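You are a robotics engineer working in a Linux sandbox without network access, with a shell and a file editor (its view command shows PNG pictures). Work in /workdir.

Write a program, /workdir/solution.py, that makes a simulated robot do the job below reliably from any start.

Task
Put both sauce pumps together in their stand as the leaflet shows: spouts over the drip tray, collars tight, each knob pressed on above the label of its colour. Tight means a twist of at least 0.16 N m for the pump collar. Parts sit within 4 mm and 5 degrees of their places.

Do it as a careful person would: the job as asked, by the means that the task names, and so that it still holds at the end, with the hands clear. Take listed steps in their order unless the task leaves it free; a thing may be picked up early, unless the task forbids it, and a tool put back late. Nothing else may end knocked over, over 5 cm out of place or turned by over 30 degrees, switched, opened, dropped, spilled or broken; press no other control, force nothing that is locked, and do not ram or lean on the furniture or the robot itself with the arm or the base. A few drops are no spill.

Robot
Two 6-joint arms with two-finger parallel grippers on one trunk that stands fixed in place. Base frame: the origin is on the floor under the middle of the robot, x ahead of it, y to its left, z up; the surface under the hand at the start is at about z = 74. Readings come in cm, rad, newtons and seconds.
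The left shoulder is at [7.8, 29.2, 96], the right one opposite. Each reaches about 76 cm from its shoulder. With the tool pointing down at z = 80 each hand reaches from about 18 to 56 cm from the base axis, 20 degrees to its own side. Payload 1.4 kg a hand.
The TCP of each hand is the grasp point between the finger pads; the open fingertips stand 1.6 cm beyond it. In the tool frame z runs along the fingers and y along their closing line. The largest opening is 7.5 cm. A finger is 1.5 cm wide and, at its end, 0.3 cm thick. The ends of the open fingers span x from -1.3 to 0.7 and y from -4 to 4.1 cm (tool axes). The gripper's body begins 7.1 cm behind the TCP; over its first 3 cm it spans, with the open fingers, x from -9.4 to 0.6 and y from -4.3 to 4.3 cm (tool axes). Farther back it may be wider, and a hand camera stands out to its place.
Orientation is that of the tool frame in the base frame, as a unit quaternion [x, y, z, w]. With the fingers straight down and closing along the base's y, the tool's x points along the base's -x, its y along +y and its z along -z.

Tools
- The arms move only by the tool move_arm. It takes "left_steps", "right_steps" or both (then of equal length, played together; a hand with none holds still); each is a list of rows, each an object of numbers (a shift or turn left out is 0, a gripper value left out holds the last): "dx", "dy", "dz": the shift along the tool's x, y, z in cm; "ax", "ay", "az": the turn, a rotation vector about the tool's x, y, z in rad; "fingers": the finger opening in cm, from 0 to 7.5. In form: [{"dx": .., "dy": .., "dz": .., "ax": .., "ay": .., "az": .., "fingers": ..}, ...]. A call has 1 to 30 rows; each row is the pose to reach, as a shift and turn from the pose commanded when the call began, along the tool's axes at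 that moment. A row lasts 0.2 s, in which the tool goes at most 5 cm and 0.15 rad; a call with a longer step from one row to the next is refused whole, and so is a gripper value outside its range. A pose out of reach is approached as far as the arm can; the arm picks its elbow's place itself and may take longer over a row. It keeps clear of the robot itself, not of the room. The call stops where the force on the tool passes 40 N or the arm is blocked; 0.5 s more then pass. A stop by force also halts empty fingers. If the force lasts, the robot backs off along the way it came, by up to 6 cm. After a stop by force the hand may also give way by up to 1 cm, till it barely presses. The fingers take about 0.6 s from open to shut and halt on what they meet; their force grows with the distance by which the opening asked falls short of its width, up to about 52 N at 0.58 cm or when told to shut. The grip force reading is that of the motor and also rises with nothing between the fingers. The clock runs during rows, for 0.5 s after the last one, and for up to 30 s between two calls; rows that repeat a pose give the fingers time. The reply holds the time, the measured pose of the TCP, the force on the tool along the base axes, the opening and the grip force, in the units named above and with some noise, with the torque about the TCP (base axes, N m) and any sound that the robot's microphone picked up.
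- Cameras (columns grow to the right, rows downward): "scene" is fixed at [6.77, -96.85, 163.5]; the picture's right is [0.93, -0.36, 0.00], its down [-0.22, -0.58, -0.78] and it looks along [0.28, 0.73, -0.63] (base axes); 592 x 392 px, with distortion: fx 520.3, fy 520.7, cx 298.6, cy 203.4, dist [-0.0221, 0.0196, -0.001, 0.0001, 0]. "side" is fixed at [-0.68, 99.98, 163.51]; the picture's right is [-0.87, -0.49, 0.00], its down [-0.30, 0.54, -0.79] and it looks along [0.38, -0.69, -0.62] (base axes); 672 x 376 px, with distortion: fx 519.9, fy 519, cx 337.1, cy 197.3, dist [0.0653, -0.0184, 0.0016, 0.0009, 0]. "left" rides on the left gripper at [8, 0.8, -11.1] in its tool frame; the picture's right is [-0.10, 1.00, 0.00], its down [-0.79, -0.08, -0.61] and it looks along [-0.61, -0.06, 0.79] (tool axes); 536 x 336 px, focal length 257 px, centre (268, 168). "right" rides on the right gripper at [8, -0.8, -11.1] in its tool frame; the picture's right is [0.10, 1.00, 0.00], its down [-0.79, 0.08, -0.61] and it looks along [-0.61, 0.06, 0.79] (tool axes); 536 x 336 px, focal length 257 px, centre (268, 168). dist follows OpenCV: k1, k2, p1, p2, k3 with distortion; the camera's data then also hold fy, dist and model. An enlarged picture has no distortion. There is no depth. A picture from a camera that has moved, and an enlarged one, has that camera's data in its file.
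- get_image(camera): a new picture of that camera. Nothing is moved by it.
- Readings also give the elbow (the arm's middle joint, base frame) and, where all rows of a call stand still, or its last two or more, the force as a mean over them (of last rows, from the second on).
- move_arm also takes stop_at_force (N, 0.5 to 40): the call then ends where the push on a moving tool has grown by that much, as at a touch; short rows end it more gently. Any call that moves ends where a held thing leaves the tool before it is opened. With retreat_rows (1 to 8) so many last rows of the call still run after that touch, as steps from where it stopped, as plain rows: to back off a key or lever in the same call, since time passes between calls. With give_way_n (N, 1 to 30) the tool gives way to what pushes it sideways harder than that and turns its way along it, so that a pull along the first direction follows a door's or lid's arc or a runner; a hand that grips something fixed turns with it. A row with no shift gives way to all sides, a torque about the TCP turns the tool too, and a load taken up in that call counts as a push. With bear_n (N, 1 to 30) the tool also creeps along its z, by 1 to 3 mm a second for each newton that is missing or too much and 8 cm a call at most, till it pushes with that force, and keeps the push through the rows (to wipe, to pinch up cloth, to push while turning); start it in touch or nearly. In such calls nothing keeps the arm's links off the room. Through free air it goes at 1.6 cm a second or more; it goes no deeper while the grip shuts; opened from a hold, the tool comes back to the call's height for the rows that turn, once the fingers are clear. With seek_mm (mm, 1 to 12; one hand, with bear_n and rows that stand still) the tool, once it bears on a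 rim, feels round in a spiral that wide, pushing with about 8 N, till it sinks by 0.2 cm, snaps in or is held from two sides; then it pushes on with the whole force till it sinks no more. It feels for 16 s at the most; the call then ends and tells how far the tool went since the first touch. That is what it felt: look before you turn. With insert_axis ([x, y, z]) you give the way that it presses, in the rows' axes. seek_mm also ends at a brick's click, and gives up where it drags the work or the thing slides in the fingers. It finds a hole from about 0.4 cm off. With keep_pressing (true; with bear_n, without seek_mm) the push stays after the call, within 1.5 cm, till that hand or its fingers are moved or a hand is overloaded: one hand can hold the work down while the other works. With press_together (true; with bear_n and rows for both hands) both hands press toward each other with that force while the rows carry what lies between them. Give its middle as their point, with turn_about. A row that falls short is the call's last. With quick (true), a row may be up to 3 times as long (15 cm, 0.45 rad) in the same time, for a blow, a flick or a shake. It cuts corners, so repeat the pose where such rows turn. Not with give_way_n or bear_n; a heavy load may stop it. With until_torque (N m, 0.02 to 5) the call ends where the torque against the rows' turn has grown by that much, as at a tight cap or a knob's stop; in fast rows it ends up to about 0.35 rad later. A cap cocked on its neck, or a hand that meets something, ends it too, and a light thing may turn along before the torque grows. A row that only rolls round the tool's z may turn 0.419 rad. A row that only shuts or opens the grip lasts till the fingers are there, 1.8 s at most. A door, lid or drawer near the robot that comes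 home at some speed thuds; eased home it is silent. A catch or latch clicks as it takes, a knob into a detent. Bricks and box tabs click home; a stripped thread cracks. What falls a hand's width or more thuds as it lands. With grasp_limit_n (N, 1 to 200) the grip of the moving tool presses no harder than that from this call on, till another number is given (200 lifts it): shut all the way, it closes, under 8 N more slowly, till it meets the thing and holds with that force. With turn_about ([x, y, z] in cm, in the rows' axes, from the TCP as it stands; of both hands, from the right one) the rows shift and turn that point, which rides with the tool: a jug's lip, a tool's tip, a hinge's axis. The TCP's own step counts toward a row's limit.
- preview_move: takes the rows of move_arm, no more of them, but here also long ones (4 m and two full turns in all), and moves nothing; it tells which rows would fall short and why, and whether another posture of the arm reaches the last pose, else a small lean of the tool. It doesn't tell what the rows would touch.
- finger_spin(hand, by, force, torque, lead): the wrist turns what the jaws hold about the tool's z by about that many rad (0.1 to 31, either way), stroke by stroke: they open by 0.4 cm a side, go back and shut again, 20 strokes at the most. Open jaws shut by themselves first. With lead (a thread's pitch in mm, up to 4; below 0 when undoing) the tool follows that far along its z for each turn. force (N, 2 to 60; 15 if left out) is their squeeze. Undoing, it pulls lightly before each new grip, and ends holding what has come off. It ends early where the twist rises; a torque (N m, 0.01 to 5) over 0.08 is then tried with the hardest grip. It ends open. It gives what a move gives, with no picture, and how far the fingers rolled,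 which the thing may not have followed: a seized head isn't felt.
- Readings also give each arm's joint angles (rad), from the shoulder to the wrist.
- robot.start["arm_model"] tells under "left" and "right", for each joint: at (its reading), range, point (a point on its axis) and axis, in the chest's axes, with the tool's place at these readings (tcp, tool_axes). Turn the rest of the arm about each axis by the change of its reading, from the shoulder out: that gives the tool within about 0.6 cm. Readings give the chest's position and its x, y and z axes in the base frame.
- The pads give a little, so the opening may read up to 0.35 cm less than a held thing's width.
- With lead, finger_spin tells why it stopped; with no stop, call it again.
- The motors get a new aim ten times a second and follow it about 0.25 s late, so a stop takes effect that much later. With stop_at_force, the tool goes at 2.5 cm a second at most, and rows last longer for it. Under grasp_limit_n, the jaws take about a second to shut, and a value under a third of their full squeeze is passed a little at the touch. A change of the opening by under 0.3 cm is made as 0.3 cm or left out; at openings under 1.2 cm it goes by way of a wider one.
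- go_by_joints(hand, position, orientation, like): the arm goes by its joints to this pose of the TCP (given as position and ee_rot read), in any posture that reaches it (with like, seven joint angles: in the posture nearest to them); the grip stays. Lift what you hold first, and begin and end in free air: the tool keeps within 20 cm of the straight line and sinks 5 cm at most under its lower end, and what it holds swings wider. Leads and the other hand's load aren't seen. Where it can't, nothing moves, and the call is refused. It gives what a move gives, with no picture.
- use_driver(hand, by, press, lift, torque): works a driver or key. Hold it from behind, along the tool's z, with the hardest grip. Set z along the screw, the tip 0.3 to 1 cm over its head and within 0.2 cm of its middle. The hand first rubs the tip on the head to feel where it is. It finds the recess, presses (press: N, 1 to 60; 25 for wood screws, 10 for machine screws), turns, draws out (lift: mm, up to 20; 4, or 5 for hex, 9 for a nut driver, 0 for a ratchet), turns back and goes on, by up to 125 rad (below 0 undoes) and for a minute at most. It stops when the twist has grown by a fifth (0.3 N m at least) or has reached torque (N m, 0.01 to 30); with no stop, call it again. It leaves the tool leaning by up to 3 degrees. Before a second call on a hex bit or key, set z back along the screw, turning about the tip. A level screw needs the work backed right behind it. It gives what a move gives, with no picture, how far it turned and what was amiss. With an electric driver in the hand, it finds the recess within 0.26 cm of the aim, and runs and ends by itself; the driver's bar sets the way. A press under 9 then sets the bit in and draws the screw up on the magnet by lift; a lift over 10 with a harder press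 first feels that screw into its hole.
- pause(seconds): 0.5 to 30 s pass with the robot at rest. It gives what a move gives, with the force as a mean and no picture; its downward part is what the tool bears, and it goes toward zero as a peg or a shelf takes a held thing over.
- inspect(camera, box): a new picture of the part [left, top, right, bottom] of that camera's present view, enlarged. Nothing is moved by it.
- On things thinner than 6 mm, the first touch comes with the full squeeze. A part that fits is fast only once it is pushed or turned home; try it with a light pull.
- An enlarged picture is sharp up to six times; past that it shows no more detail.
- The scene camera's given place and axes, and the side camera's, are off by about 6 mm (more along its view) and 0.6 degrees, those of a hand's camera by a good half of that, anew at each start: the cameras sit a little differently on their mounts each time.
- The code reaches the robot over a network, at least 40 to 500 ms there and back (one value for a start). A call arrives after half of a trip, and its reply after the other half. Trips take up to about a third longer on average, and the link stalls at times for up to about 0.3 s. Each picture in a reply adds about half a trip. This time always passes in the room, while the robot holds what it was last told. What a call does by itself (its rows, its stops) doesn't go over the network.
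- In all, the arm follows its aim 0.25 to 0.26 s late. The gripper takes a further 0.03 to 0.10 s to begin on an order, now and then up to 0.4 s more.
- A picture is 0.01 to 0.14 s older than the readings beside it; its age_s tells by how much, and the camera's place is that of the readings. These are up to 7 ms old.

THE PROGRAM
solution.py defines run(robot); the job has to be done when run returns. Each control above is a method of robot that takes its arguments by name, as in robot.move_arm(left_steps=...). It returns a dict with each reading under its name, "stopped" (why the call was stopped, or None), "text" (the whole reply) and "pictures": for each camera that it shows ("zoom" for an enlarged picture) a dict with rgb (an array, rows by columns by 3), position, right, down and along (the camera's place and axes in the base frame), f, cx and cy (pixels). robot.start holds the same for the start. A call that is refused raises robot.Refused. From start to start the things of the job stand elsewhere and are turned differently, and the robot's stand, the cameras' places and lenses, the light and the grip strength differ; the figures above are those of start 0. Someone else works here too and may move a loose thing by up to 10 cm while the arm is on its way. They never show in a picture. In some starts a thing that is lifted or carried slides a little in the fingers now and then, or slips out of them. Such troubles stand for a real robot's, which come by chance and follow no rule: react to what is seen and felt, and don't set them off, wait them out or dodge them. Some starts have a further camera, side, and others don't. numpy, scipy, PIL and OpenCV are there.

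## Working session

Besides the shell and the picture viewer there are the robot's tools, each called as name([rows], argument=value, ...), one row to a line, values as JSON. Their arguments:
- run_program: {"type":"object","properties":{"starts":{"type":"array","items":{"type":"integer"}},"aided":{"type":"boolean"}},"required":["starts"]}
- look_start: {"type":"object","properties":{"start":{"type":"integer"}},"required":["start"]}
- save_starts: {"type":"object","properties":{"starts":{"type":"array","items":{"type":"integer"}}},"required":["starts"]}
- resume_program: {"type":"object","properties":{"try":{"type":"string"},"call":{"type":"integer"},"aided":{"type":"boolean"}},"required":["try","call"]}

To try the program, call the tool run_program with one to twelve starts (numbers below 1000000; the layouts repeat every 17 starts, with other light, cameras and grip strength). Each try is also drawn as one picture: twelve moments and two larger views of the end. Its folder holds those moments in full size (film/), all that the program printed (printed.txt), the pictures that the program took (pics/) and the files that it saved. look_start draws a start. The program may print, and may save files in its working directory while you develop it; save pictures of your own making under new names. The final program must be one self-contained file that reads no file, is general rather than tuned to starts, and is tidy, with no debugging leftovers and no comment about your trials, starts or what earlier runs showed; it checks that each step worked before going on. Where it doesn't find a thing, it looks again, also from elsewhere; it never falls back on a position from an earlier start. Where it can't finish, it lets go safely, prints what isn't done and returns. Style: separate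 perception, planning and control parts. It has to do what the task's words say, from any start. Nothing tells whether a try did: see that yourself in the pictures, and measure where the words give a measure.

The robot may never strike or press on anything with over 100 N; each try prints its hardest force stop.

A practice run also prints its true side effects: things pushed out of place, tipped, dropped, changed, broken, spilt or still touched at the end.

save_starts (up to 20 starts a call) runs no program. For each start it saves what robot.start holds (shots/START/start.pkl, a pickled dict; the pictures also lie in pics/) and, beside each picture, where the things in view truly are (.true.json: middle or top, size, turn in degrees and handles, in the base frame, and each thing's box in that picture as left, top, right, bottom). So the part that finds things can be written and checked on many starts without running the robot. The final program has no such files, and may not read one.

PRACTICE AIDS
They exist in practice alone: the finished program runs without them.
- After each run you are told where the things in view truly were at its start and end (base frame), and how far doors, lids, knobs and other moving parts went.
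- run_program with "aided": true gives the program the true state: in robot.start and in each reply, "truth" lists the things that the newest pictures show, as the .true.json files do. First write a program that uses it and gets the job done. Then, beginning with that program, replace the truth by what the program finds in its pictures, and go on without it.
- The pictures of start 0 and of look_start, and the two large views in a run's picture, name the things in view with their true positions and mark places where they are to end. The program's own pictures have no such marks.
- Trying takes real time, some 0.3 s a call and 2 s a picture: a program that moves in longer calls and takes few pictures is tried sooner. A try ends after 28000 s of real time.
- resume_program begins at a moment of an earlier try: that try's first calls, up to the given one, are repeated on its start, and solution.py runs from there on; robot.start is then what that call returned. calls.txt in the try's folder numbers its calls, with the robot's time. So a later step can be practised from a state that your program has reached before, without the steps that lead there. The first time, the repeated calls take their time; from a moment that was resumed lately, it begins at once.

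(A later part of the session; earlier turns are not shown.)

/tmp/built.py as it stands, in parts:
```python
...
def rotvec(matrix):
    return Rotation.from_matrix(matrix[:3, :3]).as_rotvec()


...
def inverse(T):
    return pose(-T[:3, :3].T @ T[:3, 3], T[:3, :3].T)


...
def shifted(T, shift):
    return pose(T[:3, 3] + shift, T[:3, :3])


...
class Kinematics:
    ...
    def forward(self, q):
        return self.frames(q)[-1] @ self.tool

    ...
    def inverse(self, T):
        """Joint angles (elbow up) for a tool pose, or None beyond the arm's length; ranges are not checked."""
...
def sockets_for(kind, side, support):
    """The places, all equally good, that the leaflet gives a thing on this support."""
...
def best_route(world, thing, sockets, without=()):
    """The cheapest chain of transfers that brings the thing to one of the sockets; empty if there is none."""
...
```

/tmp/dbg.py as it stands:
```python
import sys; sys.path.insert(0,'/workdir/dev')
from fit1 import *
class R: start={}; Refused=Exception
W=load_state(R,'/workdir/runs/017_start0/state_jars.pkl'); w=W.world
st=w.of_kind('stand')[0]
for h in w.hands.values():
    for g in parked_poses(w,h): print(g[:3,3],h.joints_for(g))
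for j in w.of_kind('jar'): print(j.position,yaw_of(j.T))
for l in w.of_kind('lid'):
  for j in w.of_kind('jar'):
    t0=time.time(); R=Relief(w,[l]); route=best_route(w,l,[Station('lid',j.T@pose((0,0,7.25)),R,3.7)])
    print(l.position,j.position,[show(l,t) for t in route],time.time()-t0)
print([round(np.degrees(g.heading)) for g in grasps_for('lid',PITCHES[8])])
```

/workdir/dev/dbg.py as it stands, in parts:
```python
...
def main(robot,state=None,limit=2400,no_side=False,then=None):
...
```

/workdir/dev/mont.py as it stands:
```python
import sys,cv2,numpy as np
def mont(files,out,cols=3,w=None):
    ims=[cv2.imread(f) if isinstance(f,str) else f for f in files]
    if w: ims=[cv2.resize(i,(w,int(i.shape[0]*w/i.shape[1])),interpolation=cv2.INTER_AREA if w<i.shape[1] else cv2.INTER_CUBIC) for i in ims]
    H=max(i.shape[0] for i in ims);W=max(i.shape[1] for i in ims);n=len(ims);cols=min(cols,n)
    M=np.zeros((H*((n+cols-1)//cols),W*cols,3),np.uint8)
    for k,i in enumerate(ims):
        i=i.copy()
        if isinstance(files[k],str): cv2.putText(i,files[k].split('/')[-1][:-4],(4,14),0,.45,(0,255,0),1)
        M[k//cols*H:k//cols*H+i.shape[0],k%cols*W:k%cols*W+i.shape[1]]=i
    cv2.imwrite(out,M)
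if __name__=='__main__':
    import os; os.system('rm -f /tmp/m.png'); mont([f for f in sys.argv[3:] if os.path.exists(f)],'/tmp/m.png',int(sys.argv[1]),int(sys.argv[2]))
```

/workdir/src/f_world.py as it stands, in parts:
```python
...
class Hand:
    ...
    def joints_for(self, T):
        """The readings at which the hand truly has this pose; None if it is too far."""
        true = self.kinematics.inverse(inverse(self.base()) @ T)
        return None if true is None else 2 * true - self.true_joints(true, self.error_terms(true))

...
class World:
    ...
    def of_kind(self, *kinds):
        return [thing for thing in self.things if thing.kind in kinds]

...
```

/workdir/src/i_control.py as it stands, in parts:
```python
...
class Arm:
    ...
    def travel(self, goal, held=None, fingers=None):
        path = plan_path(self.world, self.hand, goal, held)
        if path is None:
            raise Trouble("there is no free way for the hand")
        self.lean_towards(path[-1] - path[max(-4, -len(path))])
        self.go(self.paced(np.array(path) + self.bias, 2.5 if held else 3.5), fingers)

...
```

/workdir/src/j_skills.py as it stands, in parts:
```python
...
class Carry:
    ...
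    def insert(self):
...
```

run_program(starts=[39,51,53,58,59,60,62,63], aided=true)

```text
start 39: the program ran to its end; ended at 1353 s after 655 calls; force stops 0; side effects: none; picture: runs/028_start39/film.png
truly, at the start (base frame, cm): sauce jar middle [62.3, 16.5, 78.0], turned 85.0 degrees; pump lid middle [54.0, 33.1, 76.8], turned -32.0 degrees; pump barrel middle [32.1, 27.3, 79.0], turned 165.0 degrees; pump plunger middle [40.5, 31.2, 81.1], turned -90.0 degrees; sauce jar middle [54.1, -19.2, 78.0], turned -94.0 degrees; pump lid middle [62.1, -32.3, 76.8], turned -91.0 degrees; pump barrel middle [34.0, 33.0, 79.0], turned 175.0 degrees; pump plunger middle [40.5, 20.2, 81.1], turned -90.0 degrees; drip tray middle [40.7, -11.5, 74.9], turned -75.0 degrees; pump collar middle [44.5, -30.6, 75.4], turned 33.0 degrees; red pump knob middle [31.9, -31.1, 75.5], turned -86.0 degrees; pump collar middle [31.3, -16.5, 75.4], turned -6.0 degrees; yellow pump knob middle [33.1, 7.6, 75.5], turned 88.0 degrees; herb dip pot middle [49.5, 47.5, 75.1], turned -80.0 degrees; chilli dip pot middle [60.5, 47.5, 75.1], turned -105.0 degrees; pizza box lid flap middle [46.5, 58.9, 74.1], turned to 0.0 degrees (shut 90.0, open 0.0)
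truly, at the end (base frame, cm): sauce jar middle [56.5, 6.8, 78.4], turned 88.0 degrees; pump lid middle [54.6, 6.9, 84.5], turned -90.0 degrees; pump barrel middle [57.6, -3.9, 80.6], turned 101.0 degrees; pump plunger middle [57.6, 6.9, 82.9], turned -122.0 degrees; sauce jar middle [56.5, -3.8, 78.4], turned -92.0 degrees; pump lid middle [54.5, -3.9, 84.5], turned -90.0 degrees; pump barrel middle [57.7, 6.9, 80.6], turned -171.0 degrees; pump plunger middle [57.5, -3.9, 82.9], turned -121.0 degrees; drip tray middle [47.4, 1.7, 75.3], turned -90.0 degrees; pump collar middle [57.6, -3.9, 84.8], turned 84.0 degrees; red pump knob middle [31.9, -31.1, 75.5], turned -86.0 degrees; pump collar middle [57.7, 6.9, 84.8], turned 16.0 degrees; yellow pump knob middle [33.1, 7.6, 75.5], turned 88.0 degrees; herb dip pot middle [49.5, 47.5, 75.1], turned -80.0 degrees; pizza box lid flap middle [46.5, 58.9, 74.1], turned to 0.0 degrees (shut 90.0, open 0.0); chilli dip pot middle [60.5, 47.5, 75.1], turned -105.0 degrees
truly, parts that move: pizza box lid flap turns from 90 (shut) to 0 (open) degrees: 0 at the start, 0 to 0 on the way, 0 at the end
655 TROUBLE there is no free way for the hand
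655 TROUBLE there is no free way for the hand
655 TROUBLE there is no free way for the hand
655 TROUBLE there is no free way for the hand
655 TROUBLE there is no free way for the hand
655 TROUBLE there is no free way for the hand
655 TROUBLE there is no free way for the hand
655 TROUBLE there is no free way for the hand
Stopped: there is no free way for the hand. Not done: the knobs.

start 51: the program ran to its end; ended at 1711 s after 852 calls; force stops 0; side effects: none; picture: runs/028_start51/film.png
truly, at the start (base frame, cm): sauce jar middle [51.1, 17.2, 78.0], turned -96.0 degrees; pump lid middle [58.8, 34.0, 76.8], turned -5.0 degrees; pump barrel middle [38.3, 44.0, 79.0], turned -165.0 degrees; pump plunger middle [40.5, 31.2, 81.1], turned -90.0 degrees; sauce jar middle [50.1, -18.0, 78.0], turned -85.0 degrees; pump lid middle [69.8, -31.9, 76.8], turned 120.0 degrees; pump barrel middle [33.7, 26.4, 79.0], turned -94.0 degrees; pump plunger middle [40.5, 20.2, 81.1], turned -90.0 degrees; drip tray middle [35.2, 4.0, 74.9], turned -96.0 degrees; pump collar middle [39.3, -21.9, 75.4], turned 99.0 degrees; red pump knob middle [40.6, -28.7, 75.5], turned -77.0 degrees; pump collar middle [34.8, -14.4, 75.4], turned 107.0 degrees; yellow pump knob middle [32.8, -31.2, 75.5], turned -146.0 degrees; herb dip pot middle [49.5, 47.5, 75.1], turned -80.0 degrees; pizza box lid flap middle [46.5, 58.9, 74.1], turned to 0.0 degrees (shut 90.0, open 0.0); pizza box right lid wing middle [35.9, 69.7, 74.1], turned to 0.0 degrees (shut 90.0, open 0.0)
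truly, at the end (base frame, cm): sauce jar middle [56.3, 6.9, 78.4], turned -90.0 degrees; pump lid middle [54.4, 6.9, 84.5], turned -90.0 degrees; pump barrel middle [57.5, 6.9, 80.6], turned 164.0 degrees; pump plunger middle [57.6, 6.9, 82.9], turned -104.0 degrees; sauce jar middle [56.4, -3.8, 78.4], turned -92.0 degrees; pump lid middle [54.6, -3.9, 84.5], turned -91.0 degrees; pump barrel middle [57.6, -3.9, 80.6], turned -146.0 degrees; pump plunger middle [57.6, -3.9, 82.9], turned -121.0 degrees; drip tray middle [47.7, 1.4, 75.3], turned -90.0 degrees; pump collar middle [57.6, -3.9, 85.0], turned -7.0 degrees; red pump knob middle [57.6, 6.9, 89.9], turned -77.0 degrees; pump collar middle [57.5, 6.9, 84.8], turned 147.0 degrees; yellow pump knob middle [57.6, -3.9, 89.9], turned -177.0 degrees; herb dip pot middle [49.5, 47.5, 75.1], turned -80.0 degrees; pizza box lid flap middle [46.5, 58.9, 74.1], turned to 0.0 degrees (shut 90.0, open 0.0); chilli dip pot middle [60.5, 47.5, 75.1], turned -105.0 degrees
truly, parts that move: pizza box lid flap turns from 90 (shut) to 0 (open) degrees: 0 at the start, 0 to 0 on the way, 0 at the end; pizza box right lid wing turns from 90 (shut) to 0 (open) degrees: 0 at the start, 0 to 0 on the way, 0 at the end
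DONE 852 811 76

start 53: the program ran to its end; ended at 375 s after 128 calls; force stops 0; side effects: none; picture: runs/028_start53/film.png
truly, at the start (base frame, cm): sauce jar middle [47.0, 26.0, 78.0], turned -82.0 degrees; pump lid middle [49.3, 38.3, 76.8], turned -86.0 degrees; pump barrel middle [27.8, 24.7, 79.0], turned 152.0 degrees; pump plunger middle [35.5, 36.2, 81.1], turned -90.0 degrees; sauce jar middle [54.6, -14.5, 78.0], turned 92.0 degrees; pump lid middle [54.4, -26.3, 76.8], turned -86.0 degrees; pump barrel middle [59.2, 14.9, 79.0], turned -55.0 degrees; pump plunger middle [35.5, 25.2, 81.1], turned -90.0 degrees; drip tray middle [29.2, 7.3, 74.9], turned 91.0 degrees; pump collar middle [41.9, -8.5, 75.4], turned 173.0 degrees; red pump knob middle [31.5, -22.2, 75.5], turned 101.0 degrees; pump collar middle [26.9, -12.8, 75.4], turned 34.0 degrees; yellow pump knob middle [39.7, -24.1, 75.5], turned -123.0 degrees; herb dip pot middle [44.5, 52.5, 75.1], turned -80.0 degrees; chilli dip pot middle [55.5, 52.5, 75.1], turned -105.0 degrees
truly, at the end (base frame, cm): sauce jar middle [47.0, 26.0, 78.0], turned -82.0 degrees; pump lid middle [49.3, 38.3, 76.8], turned -86.0 degrees; pump barrel middle [27.8, 24.7, 79.0], turned 152.0 degrees; pump plunger middle [35.5, 36.2, 81.1], turned -90.0 degrees; sauce jar middle [54.6, -14.5, 78.0], turned 92.0 degrees; pump lid middle [54.4, -26.3, 76.8], turned -86.0 degrees; pump barrel middle [59.2, 14.9, 79.0], turned -55.0 degrees; pump plunger middle [35.5, 25.2, 81.1], turned -90.0 degrees; drip tray middle [25.2, 10.5, 74.9], turned 92.0 degrees; pump collar middle [41.9, -8.5, 75.4], turned 173.0 degrees; red pump knob middle [31.5, -22.2, 75.5], turned 101.0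 degrees; pump collar middle [26.9, -12.8, 75.4], turned 34.0 degrees; yellow pump knob middle [39.7, -24.1, 75.5], turned -123.0 degrees; herb dip pot middle [44.5, 52.5, 75.1], turned -80.0 degrees; chilli dip pot middle [55.5, 52.5, 75.1], turned -105.0 degrees
truly, parts that move: pizza box lid flap turns from 90 (shut) to 0 (open) degrees: 0 at the start, 0 to 0 on the way, 0 at the end
44 TROUBLE something holds the hand back
51 TROUBLE the tray is not where it was
72 TROUBLE something holds the hand back
83 TROUBLE something holds the hand back
94 TROUBLE something holds the hand back
105 TROUBLE something holds the hand back
116 TROUBLE something holds the hand back
127 TROUBLE something holds the hand back
Stopped: something holds the hand back. Not done: the drip tray, the jars, the lids, the barrels, the plungers, the collars, the knobs.

start 58: the program ran to its end; ended at 1970 s after 1049 calls; force stops 0; side effects: none; picture: runs/028_start58/film.png
truly, at the start (base frame, cm): sauce jar middle [61.5, 20.7, 78.0], turned 69.0 degrees; pump lid middle [70.9, 36.5, 76.8], turned 87.0 degrees; pump barrel middle [52.1, 37.3, 79.0], turned -26.0 degrees; pump plunger middle [45.5, 31.2, 81.1], turned -90.0 degrees; sauce jar middle [59.6, -17.1, 78.0], turned 164.0 degrees; pump lid middle [59.8, -32.4, 76.8], turned -105.0 degrees; pump barrel middle [52.7, 30.7, 79.0], turned 172.0 degrees; pump plunger middle [45.5, 20.2, 81.1], turned -90.0 degrees; drip tray middle [39.7, 3.5, 74.9], turned -82.0 degrees; pump collar middle [49.0, -19.9, 75.4], turned -129.0 degrees; red pump knob middle [38.6, -36.3, 75.5], turned -161.0 degrees; pump collar middle [37.9, -17.8, 75.4], turned 7.0 degrees; yellow pump knob middle [45.4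, -28.6, 75.5], turned -73.0 degrees; herb dip pot middle [54.5, 47.5, 75.1], turned -80.0 degrees
truly, at the end (base frame, cm): sauce jar middle [61.5, 6.8, 78.4], turned 88.0 degrees; pump lid middle [59.6, 6.8, 84.5], turned -90.0 degrees; pump barrel middle [62.6, 6.9, 80.6], turned -15.0 degrees; pump plunger middle [62.6, 6.8, 82.9], turned -102.0 degrees; sauce jar middle [61.4, -3.9, 78.4], turned 88.0 degrees; pump lid middle [59.6, -3.9, 84.5], turned -90.0 degrees; pump barrel middle [62.6, -3.9, 80.6], turned -126.0 degrees; pump plunger middle [62.6, -3.9, 82.9], turned -116.0 degrees; drip tray middle [52.6, 1.4, 75.3], turned -90.0 degrees; pump collar middle [62.7, -3.9, 84.8], turned -116.0 degrees; red pump knob middle [62.6, 6.8, 89.9], turned -101.0 degrees; pump collar middle [62.6, 6.8, 84.8], turned 48.0 degrees; yellow pump knob middle [62.6, -3.9, 89.9], turned -52.0 degrees; herb dip pot middle [54.5, 47.5, 75.1], turned -80.0 degrees; pizza box lid flap middle [51.5, 58.9, 74.1], turned to 0.0 degrees (shut 90.0, open 0.0); pizza box right lid wing middle [40.9, 69.7, 74.1], turned to 0.0 degrees (shut 90.0, open 0.0)
truly, parts that move: pizza box lid flap turns from 90 (shut) to 0 (open) degrees: 0 at the start, 0 to 0 on the way, 0 at the end; pizza box right lid wing turns from 90 (shut) to 0 (open) degrees: 0 at the start, 0 to 0 on the way, 0 at the end
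DONE 1049 984 86

start 59: the program ran to its end; ended at 832 s after 414 calls; force stops 0; side effects: none; picture: runs/028_start59/film.png
truly, at the start (base frame, cm): sauce jar middle [55.2, 19.0, 78.0], turned 162.0 degrees; pump lid middle [55.9, 33.8, 76.8], turned -85.0 degrees; pump barrel middle [40.6, 48.2, 79.0], turned 7.0 degrees; pump plunger middle [40.5, 31.2, 81.1], turned -90.0 degrees; sauce jar middle [60.1, -16.7, 78.0], turned 40.0 degrees; pump lid middle [55.3, -31.3, 76.8], turned -87.0 degrees; pump barrel middle [31.1, 21.8, 79.0], turned 127.0 degrees; pump plunger middle [40.5, 20.2, 81.1], turned -90.0 degrees; drip tray middle [35.0, -12.3, 74.9], turned -91.0 degrees; pump collar middle [47.1, -14.0, 75.4], turned 54.0 degrees; red pump knob middle [40.5, -35.2, 75.5], turned 90.0 degrees; pump collar middle [33.4, -36.2, 75.4], turned 9.0 degrees; yellow pump knob middle [43.1, -21.9, 75.5], turned 91.0 degrees; herb dip pot middle [49.5, 47.5, 75.1], turned -80.0 degrees; chilli dip pot middle [60.5, 47.5, 75.1], turned -105.0 degrees; pizza box lid flap middle [46.5, 58.9, 74.1], turned to 0.0 degrees (shut 90.0, open 0.0)
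truly, at the end (base frame, cm): sauce jar middle [56.3, 7.0, 78.4], turned 90.0 degrees; pump lid middle [54.6, 7.2, 84.5], turned -90.0 degrees; pump barrel middle [57.7, 7.3, 80.6], turned -43.0 degrees; pump plunger middle [57.7, 7.4, 82.9], turned -115.0 degrees; sauce jar middle [56.6, -4.0, 78.4], turned 90.0 degrees; pump lid middle [54.7, -3.9, 84.5], turned -90.0 degrees; pump barrel middle [57.7, -3.9, 80.6], turned 93.0 degrees; pump plunger middle [57.8, -3.8, 82.9], turned -120.0 degrees; drip tray middle [47.6, 1.6, 75.3], turned -90.0 degrees; pump collar middle [57.6, 7.2, 85.4], turned 75.0 degrees; red pump knob middle [40.5, -35.2, 75.5], turned 90.0 degrees; pump collar middle [33.4, -36.2, 75.4], turned 9.0 degrees; yellow pump knob middle [43.1, -21.9, 75.5], turned 91.0 degrees; herb dip pot middle [49.5, 47.5, 75.1], turned -80.0 degrees; pizza box lid flap middle [46.5, 58.9, 74.1], turned to 0.0 degrees (shut 90.0, open 0.0); chilli dip pot middle [60.5, 47.5, 75.1], turned -105.0 degrees
truly, parts that move: pizza box lid flap turns from 90 (shut) to 0 (open) degrees: 0 at the start, 0 to 0 on the way, 0 at the end; pizza box right lid wing turns from 90 (shut) to 0 (open) degrees: 0 at the start, 0 to 0 on the way, 0 at the end
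410 TROUBLE there is no free way for the hand
413 TROUBLE there is no free way for the hand
413 TROUBLE there is no free way for the hand
413 TROUBLE there is no free way for the hand
413 TROUBLE there is no free way for the hand
413 TROUBLE there is no free way for the hand
413 TROUBLE there is no free way for the hand
413 TROUBLE there is no free way for the hand
Stopped: there is no free way for the hand. Not done: the collars, the knobs.

start 60: the program ran to its end; ended at 2861 s after 1328 calls; force stops 0; side effects: none; picture: runs/028_start60/film.png
truly, at the start (base frame, cm): sauce jar middle [51.8, 19.5, 78.0], turned 86.0 degrees; pump lid middle [54.4, 35.3, 76.8], turned -72.0 degrees; pump barrel middle [32.0, 47.0, 79.0], turned 94.0 degrees; pump plunger middle [40.5, 31.2, 81.1], turned -90.0 degrees; sauce jar middle [58.4, -16.5, 78.0], turned -93.0 degrees; pump lid middle [62.8, -29.8, 76.8], turned -90.0 degrees; pump barrel middle [75.3, 34.2, 79.0], turned 15.0 degrees; pump plunger middle [40.5, 20.2, 81.1], turned -90.0 degrees; drip tray middle [35.8, 3.4, 74.9], turned 86.0 degrees; pump collar middle [44.6, -17.0, 75.4], turned 81.0 degrees; red pump knob middle [39.9, -24.0, 75.5], turned -111.0 degrees; pump collar middle [47.2, -29.1, 75.4], turned -55.0 degrees; yellow pump knob middle [33.8, -11.6, 75.5], turned 170.0 degrees; pizza box right lid wing middle [35.9, 69.7, 74.1], turned to 0.0 degrees (shut 90.0, open 0.0); pizza box lid flap middle [46.5, 58.9, 74.1], turned to 0.0 degrees (shut 90.0, open 0.0); herb dip pot middle [49.5, 47.5, 75.1], turned -80.0 degrees
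truly, at the end (base frame, cm): sauce jar middle [56.4, 6.8, 78.4], turned 88.0 degrees; pump lid middle [54.5, 6.8, 84.5], turned -90.0 degrees; pump barrel middle [57.6, 6.8, 80.6], turned 76.0 degrees; pump plunger middle [57.7, 6.8, 82.9], turned -110.0 degrees; sauce jar middle [56.5, -3.9, 78.4], turned -91.0 degrees; pump lid middle [54.6, -3.9, 84.5], turned -90.0 degrees; pump barrel middle [57.6, -3.9, 80.6], turned 32.0 degrees; pump plunger middle [57.6, -3.9, 82.9], turned -93.0 degrees; drip tray middle [47.6, 1.5, 75.3], turned 90.0 degrees; pump collar middle [57.6, 6.8, 84.8], turned 112.0 degrees; red pump knob middle [57.7, 6.8, 89.9], turned -99.0 degrees; pump collar middle [57.7, -3.9, 84.8], turned -15.0 degrees; yellow pump knob middle [57.6, -3.9, 89.9], turned -160.0 degrees; herb dip pot middle [49.5, 47.5, 75.1], turned -80.0 degrees; pizza box lid flap middle [46.5, 58.9, 74.1], turned to 0.0 degrees (shut 90.0, open 0.0); chilli dip pot middle [60.5, 47.5, 75.1], turned -105.0 degrees
truly, parts that move: pizza box right lid wing turns from 90 (shut) to 0 (open) degrees: 0 at the start, 0 to 0 on the way, 0 at the end; pizza box lid flap turns from 90 (shut) to 0 (open) degrees: 0 at the start, 0 to 0 on the way, 0 at the end
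173 TROUBLE the arm was stopped on its way
1175 TROUBLE the collar does not get tight
DONE 1328 1350 84

start 62: the program ran to its end; ended at 1650 s after 893 calls; force stops 0; side effects: none; picture: runs/028_start62/film.png
truly, at the start (base frame, cm): sauce jar middle [63.9, 9.0, 78.0], turned 80.0 degrees; pump lid middle [59.0, 20.7, 76.8], turned -90.0 degrees; pump barrel middle [51.9, 8.1, 79.0], turned -91.0 degrees; pump plunger middle [45.5, 21.2, 81.1], turned -90.0 degrees; sauce jar middle [63.4, -27.3, 78.0], turned 47.0 degrees; pump lid middle [57.0, -45.5, 76.8], turned 53.0 degrees; pump barrel middle [37.7, 21.8, 79.0], turned 63.0 degrees; pump plunger middle [45.5, 10.2, 81.1], turned -90.0 degrees; drip tray middle [36.7, -13.4, 74.9], turned 94.0 degrees; pump collar middle [33.1, -30.7, 75.4], turned 116.0 degrees; red pump knob middle [47.8, -30.3, 75.5], turned -119.0 degrees; pump collar middle [43.4, -40.7, 75.4], turned 128.0 degrees; yellow pump knob middle [45.6, -11.3, 75.5], turned 71.0 degrees; herb dip pot middle [54.5, 37.5, 75.1], turned -80.0 degrees
truly, at the end (base frame, cm): sauce jar middle [61.5, -3.2, 78.4], turned 88.0 degrees; pump lid middle [59.6, -3.2, 84.5], turned -89.0 degrees; pump barrel middle [62.6, -13.8, 80.6], turned -141.0 degrees; pump plunger middle [62.7, -3.2, 82.9], turned -120.0 degrees; sauce jar middle [61.5, -13.8, 78.4], turned 88.0 degrees; pump lid middle [59.5, -13.8, 84.5], turned -89.0 degrees; pump barrel middle [62.7, -3.2, 80.6], turned 14.0 degrees; pump plunger middle [62.5, -13.8, 82.9], turned -118.0 degrees; drip tray middle [52.7, -8.4, 75.3], turned 90.0 degrees; pump collar middle [62.7, -3.2, 84.8], turned -164.0 degrees; red pump knob middle [62.7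, -3.2, 89.9], turned -98.0 degrees; pump collar middle [62.6, -13.8, 84.8], turned 170.0 degrees; yellow pump knob middle [62.5, -13.8, 89.9], turned 63.0 degrees; herb dip pot middle [54.5, 37.5, 75.1], turned -80.0 degrees; pizza box lid flap middle [51.5, 48.9, 74.1], turned to 0.0 degrees (shut 90.0, open 0.0); pizza box right lid wing middle [40.9, 59.7, 74.1], turned to 0.0 degrees (shut 90.0, open 0.0)
truly, parts that move: pizza box lid flap turns from 90 (shut) to 0 (open) degrees: 0 at the start, 0 to 0 on the way, 0 at the end; pizza box right lid wing turns from 90 (shut) to 0 (open) degrees: 0 at the start, 0 to 0 on the way, 0 at the end
DONE 893 829 80

start 63: the program ran to its end; ended at 268 s after 146 calls; force stops 0; side effects: none; picture: runs/028_start63/film.png
truly, at the start (base frame, cm): sauce jar middle [67.3, 12.8, 78.0], turned -106.0 degrees; pump lid middle [67.4, 29.0, 76.8], turned -71.0 degrees; pump barrel middle [54.0, 12.9, 79.0], turned -15.0 degrees; pump plunger middle [45.5, 26.2, 81.1], turned -90.0 degrees; sauce jar middle [68.6, -22.3, 78.0], turned 178.0 degrees; pump lid middle [61.9, -36.0, 76.8], turned -94.0 degrees; pump barrel middle [37.9, 23.0, 79.0], turned 103.0 degrees; pump plunger middle [45.5, 15.2, 81.1], turned -90.0 degrees; drip tray middle [41.1, -10.9, 74.9], turned 89.0 degrees; pump collar middle [56.3, -24.0, 75.4], turned -158.0 degrees; red pump knob middle [36.2, -34.8, 75.5], turned 135.0 degrees; pump collar middle [46.0, -26.8, 75.4], turned 23.0 degrees; yellow pump knob middle [47.3, -35.8, 75.5], turned -103.0 degrees; pizza box right lid wing middle [40.9, 64.7, 74.1], turned to 0.0 degrees (shut 90.0, open 0.0); pizza box lid flap middle [51.5, 53.9, 74.1], turned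 to 0.0 degrees (shut 90.0, open 0.0); herb dip pot middle [54.5, 42.5, 75.1], turned -80.0 degrees
truly, at the end (base frame, cm): sauce jar middle [61.6, 1.9, 78.4], turned -91.0 degrees; pump lid middle [67.4, 29.0, 76.8], turned -71.0 degrees; pump barrel middle [54.0, 12.9, 79.0], turned -15.0 degrees; pump plunger middle [45.5, 26.2, 81.1], turned -90.0 degrees; sauce jar middle [68.6, -22.3, 78.0], turned 178.0 degrees; pump lid middle [61.9, -36.0, 76.8], turned -94.0 degrees; pump barrel middle [37.9, 23.0, 79.0], turned 103.0 degrees; pump plunger middle [45.5, 15.2, 81.1], turned -90.0 degrees; drip tray middle [52.5, -3.6, 75.3], turned 90.0 degrees; pump collar middle [56.3, -24.0, 75.4], turned -158.0 degrees; red pump knob middle [36.2, -34.8, 75.5], turned 135.0 degrees; pump collar middle [46.0, -26.8, 75.4], turned 23.0 degrees; yellow pump knob middle [47.3, -35.8, 75.5], turned -103.0 degrees; herb dip pot middle [54.5, 42.5, 75.1], turned -80.0 degrees; pizza box lid flap middle [51.5, 53.9, 74.1], turned to 0.0 degrees (shut 90.0, open 0.0); pizza box right lid wing middle [40.9, 64.7, 74.1], turned to 0.0 degrees (shut 90.0, open 0.0)
truly, parts that move: pizza box right lid wing turns from 90 (shut) to 0 (open) degrees: 0 at the start, 0 to 0 on the way, 0 at the end; pizza box lid flap turns from 90 (shut) to 0 (open) degrees: 0 at the start, 0 to 0 on the way, 0 at the end
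139 TROUBLE the jar can't be reached
142 TROUBLE the jar can't be reached
145 TROUBLE the jar can't be reached
145 TROUBLE the jar can't be reached
145 TROUBLE the jar can't be reached
145 TROUBLE the jar can't be reached
145 TROUBLE the jar can't be reached
145 TROUBLE the jar can't be reached
Stopped: the jar can't be reached. Not done: the jars, the lids, the barrels, the plungers, the collars, the knobs.
```

```bash
cd /workdir/runs; for s in 39 51 53 58 59 60 62 63; do echo == $s; grep -E "OFF TRUTH|HEARD|STOP|astray|CHECK" 028_start$s/log.txt | cut -c1-75 | head -14 | tr '\n' '|' | tr -s ' '; echo; done; for s in 51 60; do echo == $s; grep -E "stroke|sweep" 028_start$s/log.txt | sed -E 's/stroke \[[^]]*\]//' | cut -c1-70 | head -34; done
```

```text
== 39
[495] astray 0.15 -5.0|[504] astray 0.04 -0.5|[639] astray 0.08 -4.9|[650] astray 0.11 0.1|
== 51
[573] astray 0.12 -5.1|[584] astray 0.19 0.3|[594] astray 0.34 0.5|[602] astray 0.34 0.1|[710] astray 0.13 -4.3|[720] astray 0.17 -2.0|[729] astray 0.13 -0.8|[761] HEARD snap|[795] HEARD snap|[805] CHECK 1 0.4 0.0 [array([-0.23, 5.54, 0.43]), array([-0.43, 5.28, |[814] astray 0.39 -0.0|[822] astray 0.37 -0.4|[830] astray 0.35 0.3|[839] astray 0.38 1.0|
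== 53
[51] OFF TRUTH tray [ 0.99 -0.72 -0. ] tilt 0 0|
== 58
[742] astray 0.13 -5.2|[752] astray 0.05 0.4|[914] astray 0.13 -5.1|[924] astray 0.11 0.4|[987] HEARD snap|[1033] HEARD snap|[1045] CHECK 1 0.06 0.3 [array([0.11, 5.37, 0.45]), array([-0.06, 5.32, 7|[1049] CHECK -1 0.12 0.3 [array([-0.1 , -5.43, 0.38]), array([-0.03, -5.43|
== 59
[149] OFF TRUTH lid [ 0.4 -0.07 -0.01] tilt 0 0|[183] OFF TRUTH lid [-0.34 -0.1 0.01] tilt 0 0|[257] OFF TRUTH barrel [ 0.53 0.06 -0.05] tilt 0 0|[342] OFF TRUTH plunger [0.38 0.09 0.02] tilt 0 0|
== 60
[173] STOP stopped in row 6 (right hand): the held thing left the tool; the|[570] astray 0.13 -5.2|[580] astray 0.17 -0.0|[590] astray 0.22 -0.7|[600] astray 0.21 -0.3|[1207] astray 0.11 -5.1|[1217] astray 0.17 0.8|[1227] astray 0.1 0.0|[1267] HEARD snap|[1312] HEARD snap|[1324] CHECK 1 0.08 0.2 [array([-0.05, 5.34, 0.37]), array([-0.08, 5.31,|[1328] CHECK -1 0.09 0.1 [array([ 0.03, -5.33, 0.32]), array([-0.02, -5.39|
== 62
[640] astray 0.1 -5.1|[650] astray 0.02 0.7|[783] astray 0.1 -5.1|[795] astray 0.07 0.6|[836] HEARD snap|[877] HEARD snap|[889] CHECK 1 0.05 0.7 [array([-0.14, 5.18, 0.41]), array([0.01, 5.32, 7.|[893] CHECK -1 0.07 0.5 [array([ 0.04, -5.35, 0.43]), array([-0.09, -5.31,|
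== 63
[86] OFF TRUTH jar [ 0.73 -0.41 -0.36] tilt 4 4|[90] OFF TRUTH jar [ 0.38 -0.39 -0.26] tilt 2 2|[99] OFF TRUTH jar [ 0.32 -0.4 -0.2 ] tilt 1 0|[112] OFF TRUTH jar [ 0.14 -0.3 -0.36] tilt 1 0|
== 51
[436]    sweep left [ 38.    30.   -61.67]
[449]     grip 10 twist 0.27 height 2.22 [-0.27  0.08  0.  ]
[456]     grip 10 twist 0.24 height 2.14 [-0.31  0.35  0.  ]
[463]     grip 10 twist 0.33 height 2.07 [-0.06  0.04  0.  ]
[470]     grip 10 twist 0.23 height 1.99 [-0.15  0.12  0.  ]
[480]     grip 10 twist 0.31 height 1.92 [-0.15  0.12  0.  ]
[487]     grip 10 twist 0.15 height 1.84 [-0.09  0.08  0.  ]
[496]     grip 10 twist 0.28 height 1.76 [-0.16  0.16  0.  ]
[503]     grip 10 twist 0.73 height 1.70 [-0.06 -0.15  0.  ]
[513]     grip 10 twist 0.31 height 1.71 [-0.08 -0.02  0.  ]
[522]     grip 10 twist 0.44 height 1.72 [-0.   -0.02  0.  ]
[529]     grip 10 twist 0.33 height 1.71 [ 0.02 -0.01  0.  ]
[536]     grip 12 twist 0.40 height 1.71 [-0.08 -0.07  0.  ]
[543]     grip 13 twist 0.32 height 1.71 [-0.01 -0.04  0.  ]
[550]     grip 15 twist 0.38 height 1.71 [-0.06  0.    0.  ]
[557]     grip 16 twist 0.45 height 1.71 [-0.01  0.02  0.  ]
[567]     grip 16 twist 0.55 height 1.70 [-0.03 -0.02  0.  ]
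[648]    sweep right [ 42.  70. -20.]
[664]     grip 10 twist 0.18 height 2.23 [-0.15 -0.3   0.  ]
[673]     grip 10 twist 0.09 height 2.16 [-0.18 -0.26  0.  ]
[680]     grip 10 twist 0.11 height 2.08 [ 0.  -0.1  0. ]
[687]     grip 10 twist 0.22 height 2.00 [ 0.01 -0.13  0.  ]
[697]     grip 10 twist 0.36 height 1.93 [-0.05 -0.18  0.  ]
[704]     grip 10 twist 0.31 height 1.86 [ 0.12 -0.1   0.  ]
[805]    sweep left [ 34.  30. -50.]
[852]    sweep right [ 38.  50. -20.]
== 60
[477]    sweep left [ 38.  30. -60.]
[494]     grip 10 twist 0.12 height 2.24 [-0.21  0.23  0.  ]
[501]     grip 10 twist 0.28 height 2.16 [-0.43  0.47  0.  ]
[508]     grip 10 twist 0.19 height 2.08 [-0.42  0.45  0.  ]
[515]     grip 10 twist 0.26 height 2.00 [-0.26  0.24  0.  ]
[527]     grip 10 twist 0.25 height 1.93 [-0.12  0.17  0.  ]
[534]     grip 10 twist 0.19 height 1.85 [-0.11  0.07  0.  ]
[542]     grip 10 twist 0.14 height 1.78 [-0.02  0.1   0.  ]
[549]     grip 10 twist 0.51 height 1.71 [-0.05 -0.1   0.  ]
[562]     grip 10 twist 0.46 height 1.70 [-0.01 -0.07  0.  ]
[646]    sweep right [ 38.  70. -20.]
[659]     grip 10 twist 0.34 height 2.25 [ 0.03 -0.21  0.  ]
[666]     grip 10 twist 0.21 height 2.16 [ 0.   -0.21  0.  ]
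[674]     grip 10 twist 0.26 height 2.08 [-0.09 -0.36  0.  ]
[681]     grip 10 twist 0.34 height 2.02 [-0.11 -0.15  0.  ]
[691]     grip 10 twist 0.34 height 1.94 [-0.19 -0.2   0.  ]
[700]     grip 10 twist 0.28 height 1.87 [-0.12 -0.13  0.  ]
[707]     grip 10 twist 0.38 height 1.80 [-0.11 -0.12  0.  ]
[714]     grip 10 twist 0.46 height 1.72 [ 0.03 -0.09  0.  ]
[727]     grip 10 twist 0.27 height 1.70 [ 0.07 -0.09  0.  ]
[734]     grip 10 twist 0.30 height 1.70 [ 0.05 -0.08  0.  ]
[741]     grip 10 twist 0.21 height 1.70 [-0.02 -0.08  0.  ]
[748]     grip 10 twist 0.31 height 1.70 [-0.04 -0.07  0.  ]
[755]     grip 12 twist 0.31 height 1.70 [-0.04 -0.07  0.  ]
[762]     grip 13 twist 0.30 height 1.70 [-0.03 -0.06  0.  ]
[769]     grip 15 twist 0.29 height 1.71 [-0.04 -0.07  0.  ]
[780]     grip 16 twist 0.27 height 1.70 [-0.06 -0.08  0.  ]
[787]     grip 16 twist 0.33 height 1.70 [-0.06 -0.07  0.  ]
[794]     grip 16 twist 0.37 height 1.70 [-0.05 -0.07  0.  ]
[802]     grip 16 twist 0.35 height 1.69 [-0.05 -0.06  0.  ]
[809]     grip 16 twist 0.36 height 1.70 [-0.05 -0.06  0.  ]
[816]     grip 16 twist 0.43 height 1.71 [-0.05 -0.07  0.  ]
[823]     grip 16 twist 0.37 height 1.70 [-0.04 -0.06  0.  ]
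[830]     grip 16 twist 0.27 height 1.70 [-0.04 -0.05  0.  ]
```

```bash
cd /workdir/runs; tail -22 028_start39/log.txt | cut -c1-150 | grep -vE "^\s+\^|~~"; echo; grep -E "MOVE|sweep" 028_start39/log.txt | tail -2 | cut -c1-150;  grep -E "MOVE|sweep|TROUBLE" 028_start59/log.txt | tail -18 | head -4| cut -c1-150; tail -12 028_start59/log.txt | grep File | cut -c1-150; sed -n '/MOVE tray/,$p' 028_start53/log.txt | head -32 | cut -c1-150; python3 ../dev/mont.py 2 640 028_start39/ground.png 028_start59/ground.png 028_start63/ground.png 028_start53/ground.png
```

```text
[655] MOVE knob [ 32. -31.  74.] 0 tilt 0 cost 3.0 left p 50 h -70 -19 to [57.  7. 89.] -29 t643
[655] TROUBLE there is no free way for the hand
[655] MOVE knob [ 32. -31.  74.] 0 tilt 0 cost 3.0 left p 50 h -70 -19 to [57.  7. 89.] -29 t644
[655] TROUBLE there is no free way for the hand
[655] MOVE knob [ 32. -31.  74.] 0 tilt 0 cost 3.0 left p 50 h -70 -19 to [57.  7. 89.] -29 t645
[655] TROUBLE there is no free way for the hand
[655] MOVE knob [ 32. -31.  74.] 0 tilt 0 cost 3.0 left p 50 h -70 -19 to [57.  7. 89.] -29 t645
[655] TROUBLE there is no free way for the hand
[655] Traceback (most recent call last):
  File "/workdir/dev/dbg.py", line 90, in main
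    (then(job) if then else job.steps() if state else job.do()); print('DONE',R[0].n,round(time.time()-T0),round(time.process_time()))
  File "/workdir/src/k_job.py", line 31, in do
    self.steps()
  File "/workdir/src/k_job.py", line 41, in steps
    self.persist(self.fit, kind, side)
  File "/workdir/src/k_job.py", line 62, in persist
    raise Trouble(reason)
i_control.Trouble: there is no free way for the hand


[655] MOVE knob [ 32. -31.  74.] 0 tilt 0 cost 3.0 left p 50 h -70 -19 to [57.  7. 89.] -29 t645
[655] MOVE knob [ 32. -31.  74.] 0 tilt 0 cost 3.0 left p 50 h -70 -19 to [57.  7. 89.] -29 t645
[337] MOVE plunger [41. 31. 74.] 0 tilt 0 cost 2.6 left p 50 h 0 -29 to [58.  7. 76.] -49 t309
[372] MOVE collar [ 48. -14.  74.] 0 tilt 0 cost 2.9 left p 46 h -40 -19 to [58.  7. 84.] -29 t344
[410]    sweep left [ 38.  30. -60.]
[410] TROUBLE there is no free way for the hand
  File "/workdir/src/k_job.py", line 31, in do
  File "/workdir/src/k_job.py", line 44, in steps
  File "/workdir/src/k_job.py", line 62, in persist
[38] MOVE tray [29.  7. 74.] 1 tilt 0 cost 2.8 left p 34 h 1 0 to [43.  7. 74.] 0 t38
[42]      v45 scrile s0.81 u2.6  stan91/74/91 rack94/88/80 barr48 jar71 jar67
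[42]      v46 scrile s0.77 u1.3  tray78/75/78
[42]      truth tray [ 0.    0.04 -0.  ] tilt 0 0
[44] TROUBLE something holds the hand back
[47] MOVE tray [29.  8. 74.] 1 tilt 0 cost 2.8 left p 34 h 1 0 to [43.  7. 74.] 0 t44
[51]      v47 scrile s0.84 u1.2  stan91/83/94 rack94/90/80 barr33 jar67 jar77
[51]      v48 scrile s0.11 u2.1 REJ tray18/10/6
[51]      v49 scrile s0.23 u4.9 REJ tray46/14/9
[51]      v50 scrile s0.34 u3.5  tray79/17/8
[51] OFF TRUTH tray [ 0.99 -0.72 -0.  ] tilt 0 0
[51] TROUBLE the tray is not where it was
[56]      v51 sc s0.79 u1.6  stan91 jar75 jar70 knob76 coll81
[56]      v52 sc s0.73 u0.5  tray73
[57]      v53 sc s0.81 u0.7  tray81
[57]    FOUND tray [25.4 10.7 74. ] tilt 0 0.87 0.73 0.81
[58]      v54 sc s0.77 u1.4  stan93 jar78 jar72 knob73 coll75
[58] MOVE tray [25. 11. 74.] 2 tilt 0 cost 2.8 left p 30 h 2 0 to [43.  7. 74.] 0 t54
[61]      v55 scri s0.79 u0.6  stan99 rack96/81 barr85/28
[61]      v56 scri s0.76 u1.5  tray81/71
[61]      truth tray [-0.02  0.03 -0.02] tilt 0 0
[72] TROUBLE something holds the hand back
[72] MOVE tray [25. 11. 74.] 2 tilt 0 cost 2.8 left p 30 h 2 0 to [43.  7. 74.] 0 t66
[75]      v57 scri s0.80 u1.0  stan99 rack92/81 barr78/45
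[75]      v58 scri s0.76 u0.5  tray82/71
[75]      truth tray [ 0.    0.02 -0.02] tilt 0 0
[83] TROUBLE something holds the hand back
[83] MOVE tray [25. 11. 74.] 2 tilt 0 cost 2.8 left p 30 h 2 0 to [43.  7. 74.] 0 t79
[86]      v59 scri s0.81 u0.8  stan99 rack94/81 barr83/44
[86]      v60 scri s0.75 u0.6  tray81/69
[86]      truth tray [-0.01  0.04 -0.02] tilt 0 0
[94] TROUBLE something holds the hand back
```

View /tmp/m.png

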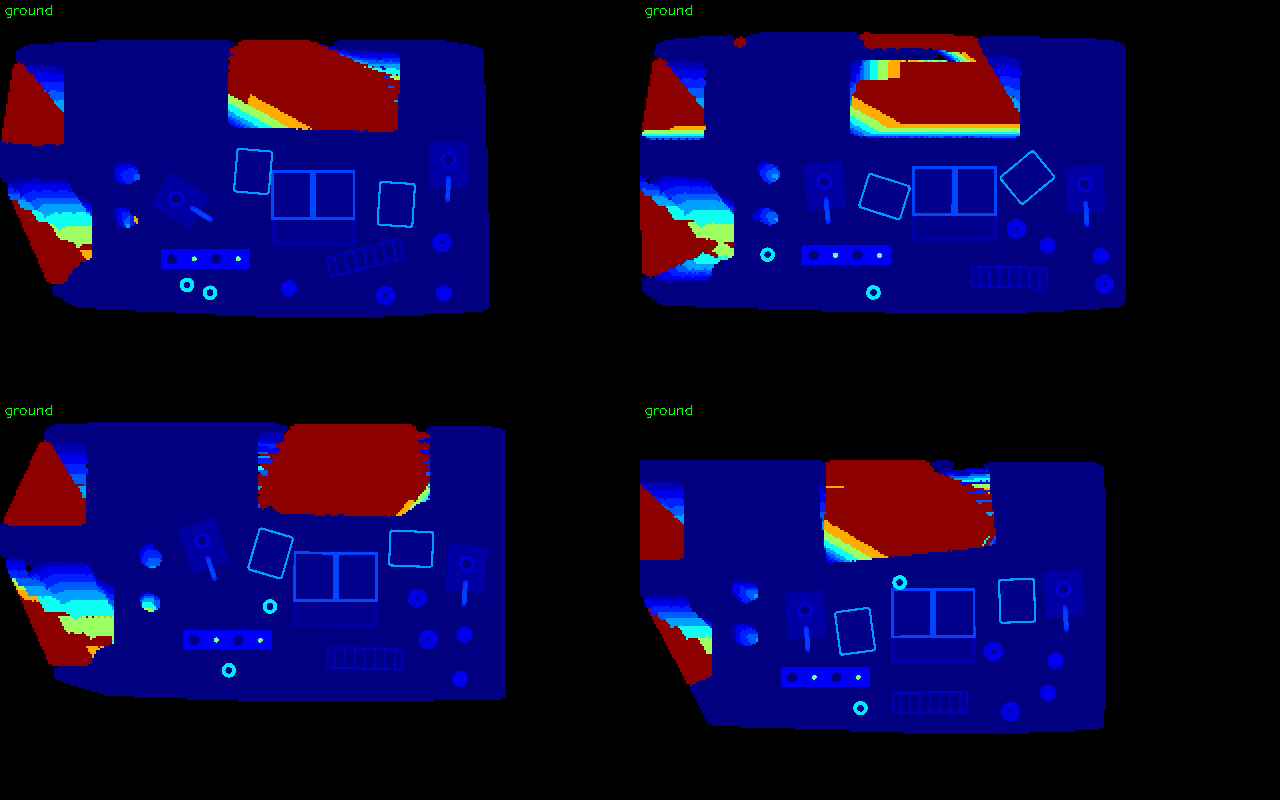

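```bash
cd /workdir/runs/028_start53; sed -n '38,46p;62,73p' calls.txt | cut -c1-260; python3 ../../dev/mont.py 3 530 $(ls film/* | sed -n '3p;6p;9p'); ls film pics | head -20
```

```text
38 43.5 s inspect
39 48.4 s move_arm
40 48.5 s inspect
41 48.8 s inspect
42 49.0 s inspect
43 52.0 s move_arm
44 54.4 s move_arm
45 55.9 s move_arm
46 57.3 s move_arm
62 79.0 s move_arm
63 79.9 s move_arm
64 80.7 s move_arm
65 87.4 s move_arm
66 90.9 s move_arm
67 91.9 s move_arm
68 93.8 s move_arm
69 100.4 s move_arm
70 107.1 s move_arm
71 113.9 s move_arm
72 115.4 s move_arm
73 119.2 s move_arm
film:
00_0s.png
01_19s.png
02_39s.png
03_66s.png
04_87s.png
05_107s.png
06_140s.png
07_177s.png
08_214s.png
09_273s.png
10_332s.png
11_375s.png

pics:
000_left.json
000_left.png
000_right.json
000_right.png
000_scene.json
```

View /tmp/m.png

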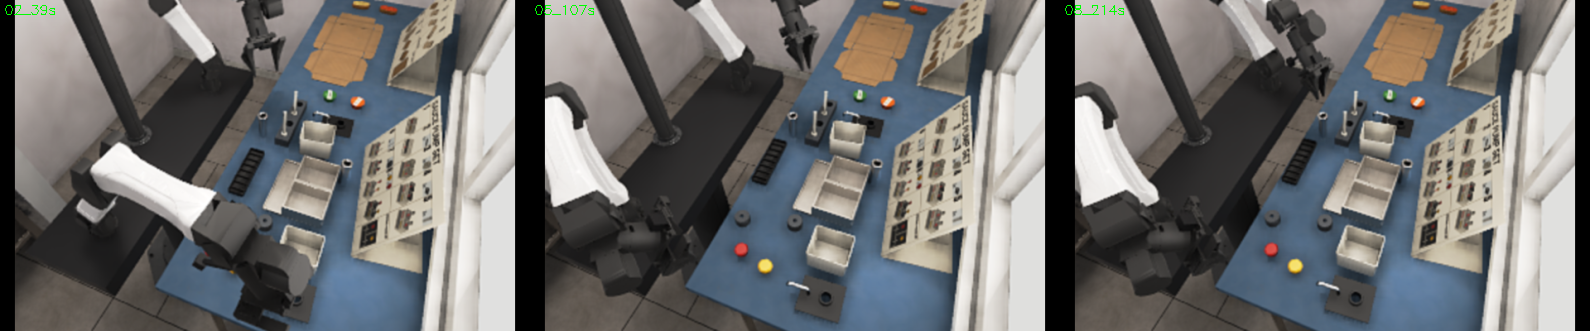

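```bash
cd /workdir; cat > solution.py <<'E'
import sys; sys.path.insert(0,'/workdir/dev')
from dbg import *
def then(job):
    w=job.world; tray=w.of_kind('tray')[0]
    route=best_route(w,tray,sockets_for('tray',0,job.stand)); tr=route[0]; h=tr.hand; arm=job.worker.arms[h]
    goal=shifted(tray.T@tr.pick.tool,3.4*UP)
    print('q',h.q,'goal q',h.joints_for(goal),'range',h.kinematics.range.T)
    step=inverse(h.kinematics.forward(arm.command))@h.kinematics.forward(h.joints_for(goal))
    print(w.robot.preview_move(left_steps=[dict(zip(("dx","dy","dz","ax","ay","az"),map(float,[*step[:3,3],*rotvec(step)])))])['text'])
    arm.travel(goal,fingers=2); print(arm.reply['text']); print(h.q,arm.command)
    w.robot.get_image(camera='scene')
def run(robot):
    main(robot,state='/workdir/runs/028_start53/state_0038_explored.pkl',then=then)
E
```

```text
(no output)
```

resume_program(try="028_start53", call=38)

```text
start 53: the program ran to its end; ended at 49 s after 3 calls; force stops 0; side effects: none; picture: runs/029_start53/film.png
truly, at the start (base frame, cm): sauce jar middle [47.0, 26.0, 78.0], turned -82.0 degrees; pump lid middle [49.3, 38.3, 76.8], turned -86.0 degrees; pump barrel middle [27.8, 24.7, 79.0], turned 152.0 degrees; pump plunger middle [35.5, 36.2, 81.1], turned -90.0 degrees; sauce jar middle [54.6, -14.5, 78.0], turned 92.0 degrees; pump lid middle [54.4, -26.3, 76.8], turned -86.0 degrees; pump barrel middle [59.2, 14.9, 79.0], turned -55.0 degrees; pump plunger middle [35.5, 25.2, 81.1], turned -90.0 degrees; drip tray middle [29.2, 7.3, 74.9], turned 91.0 degrees; pump collar middle [41.9, -8.5, 75.4], turned 173.0 degrees; red pump knob middle [31.5, -22.2, 75.5], turned 101.0 degrees; pump collar middle [26.9, -12.8, 75.4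], turned 34.0 degrees; yellow pump knob middle [39.7, -24.1, 75.5], turned -123.0 degrees; herb dip pot middle [44.5, 52.5, 75.1], turned -80.0 degrees; chilli dip pot middle [55.5, 52.5, 75.1], turned -105.0 degrees
truly, at the end (base frame, cm): sauce jar middle [47.0, 26.0, 78.0], turned -82.0 degrees; pump lid middle [49.3, 38.3, 76.8], turned -86.0 degrees; pump barrel middle [27.8, 24.7, 79.0], turned 152.0 degrees; pump plunger middle [35.5, 36.2, 81.1], turned -90.0 degrees; sauce jar middle [54.6, -14.5, 78.0], turned 92.0 degrees; pump lid middle [54.4, -26.3, 76.8], turned -86.0 degrees; pump barrel middle [59.2, 14.9, 79.0], turned -55.0 degrees; pump plunger middle [35.5, 25.2, 81.1], turned -90.0 degrees; drip tray middle [29.2, 7.3, 74.9], turned 91.0 degrees; pump collar middle [41.9, -8.5, 75.4], turned 173.0 degrees; red pump knob middle [31.5, -22.2, 75.5], turned 101.0 degrees; pump collar middle [26.9, -12.8, 75.4], turned 34.0 degrees; yellow pump knob middle [39.7, -24.1, 75.5], turned -123.0 degrees
truly, parts that move: pizza box lid flap turns from 90 (shut) to 0 (open) degrees: 0 at the start, 0 to 0 on the way, 0 at the end
q [-0.7  -0.48  2.36  1.13  0.7  -1.47] goal q [0.96 0.24 2.4  0.1  2.01 0.85] range [[-2.58 -1.54  0.03 -1.54  0.03 -2.06]
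 [ 3.02  2.06  3.05  1.54  3.11  2.06]]
left hand would fall short: row 1 (row 1: the arm would meet the robot's body; short by 6.0 cm and 0.157 rad; no clear posture reaches the last pose from here; it does with the tool turned by [0.0, 0.262, 0.0] rad about the base axes)
clock: 48.3
left_position: [28.16, 6.1, 82.61]
left_ee_rot: [0.008, 0.957, -0.023, 0.288]
left_wrist_force: [1.3, 1.3, 2.1]
left_wrist_torque: [0.01, 0.1, -0.05]
left_opening: 2.05
left_finger_force: 0.2
left_joint angles: [0.946, 0.164, 0.0, 2.353, 0.213, 2.004, 0.838]
left_elbow: [9.71, 24.9, 122.0]
left hand out of reach, approached as far as the arm can: row 18 (row 18: the arm would meet the robot's body; short by 2.2 cm and 0.0 rad)
right_position: [25.76, -33.55, 95.84]
right_ee_rot: [-0.426, 0.81, 0.193, 0.352]
right_wrist_force: [1.1, -1.9, 0.0]
right_wrist_torque: [-0.02, 0.08, 0.0]
right_opening: 7.49
right_finger_force: 0.2
right_joint angles: [-0.656, -0.302, 0.0, 2.253, 1.267, 0.745, -1.656]
right_elbow: [1.4, -26.4, 121.21]
left joints allow a turn about the tool's z of: [2.094, -1.222]
chest position: [0.0, 0.0, 95.99]
chest axes: [[1.0, 0.0, 0.0], [0.0, 1.0, 0.0], [0.0, 0.0, 1.0]]
[0.95 0.16 2.35 0.21 2.   0.84] [0.96 0.24 2.4  0.1  2.01 0.85]
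DONE 41 11 1
```

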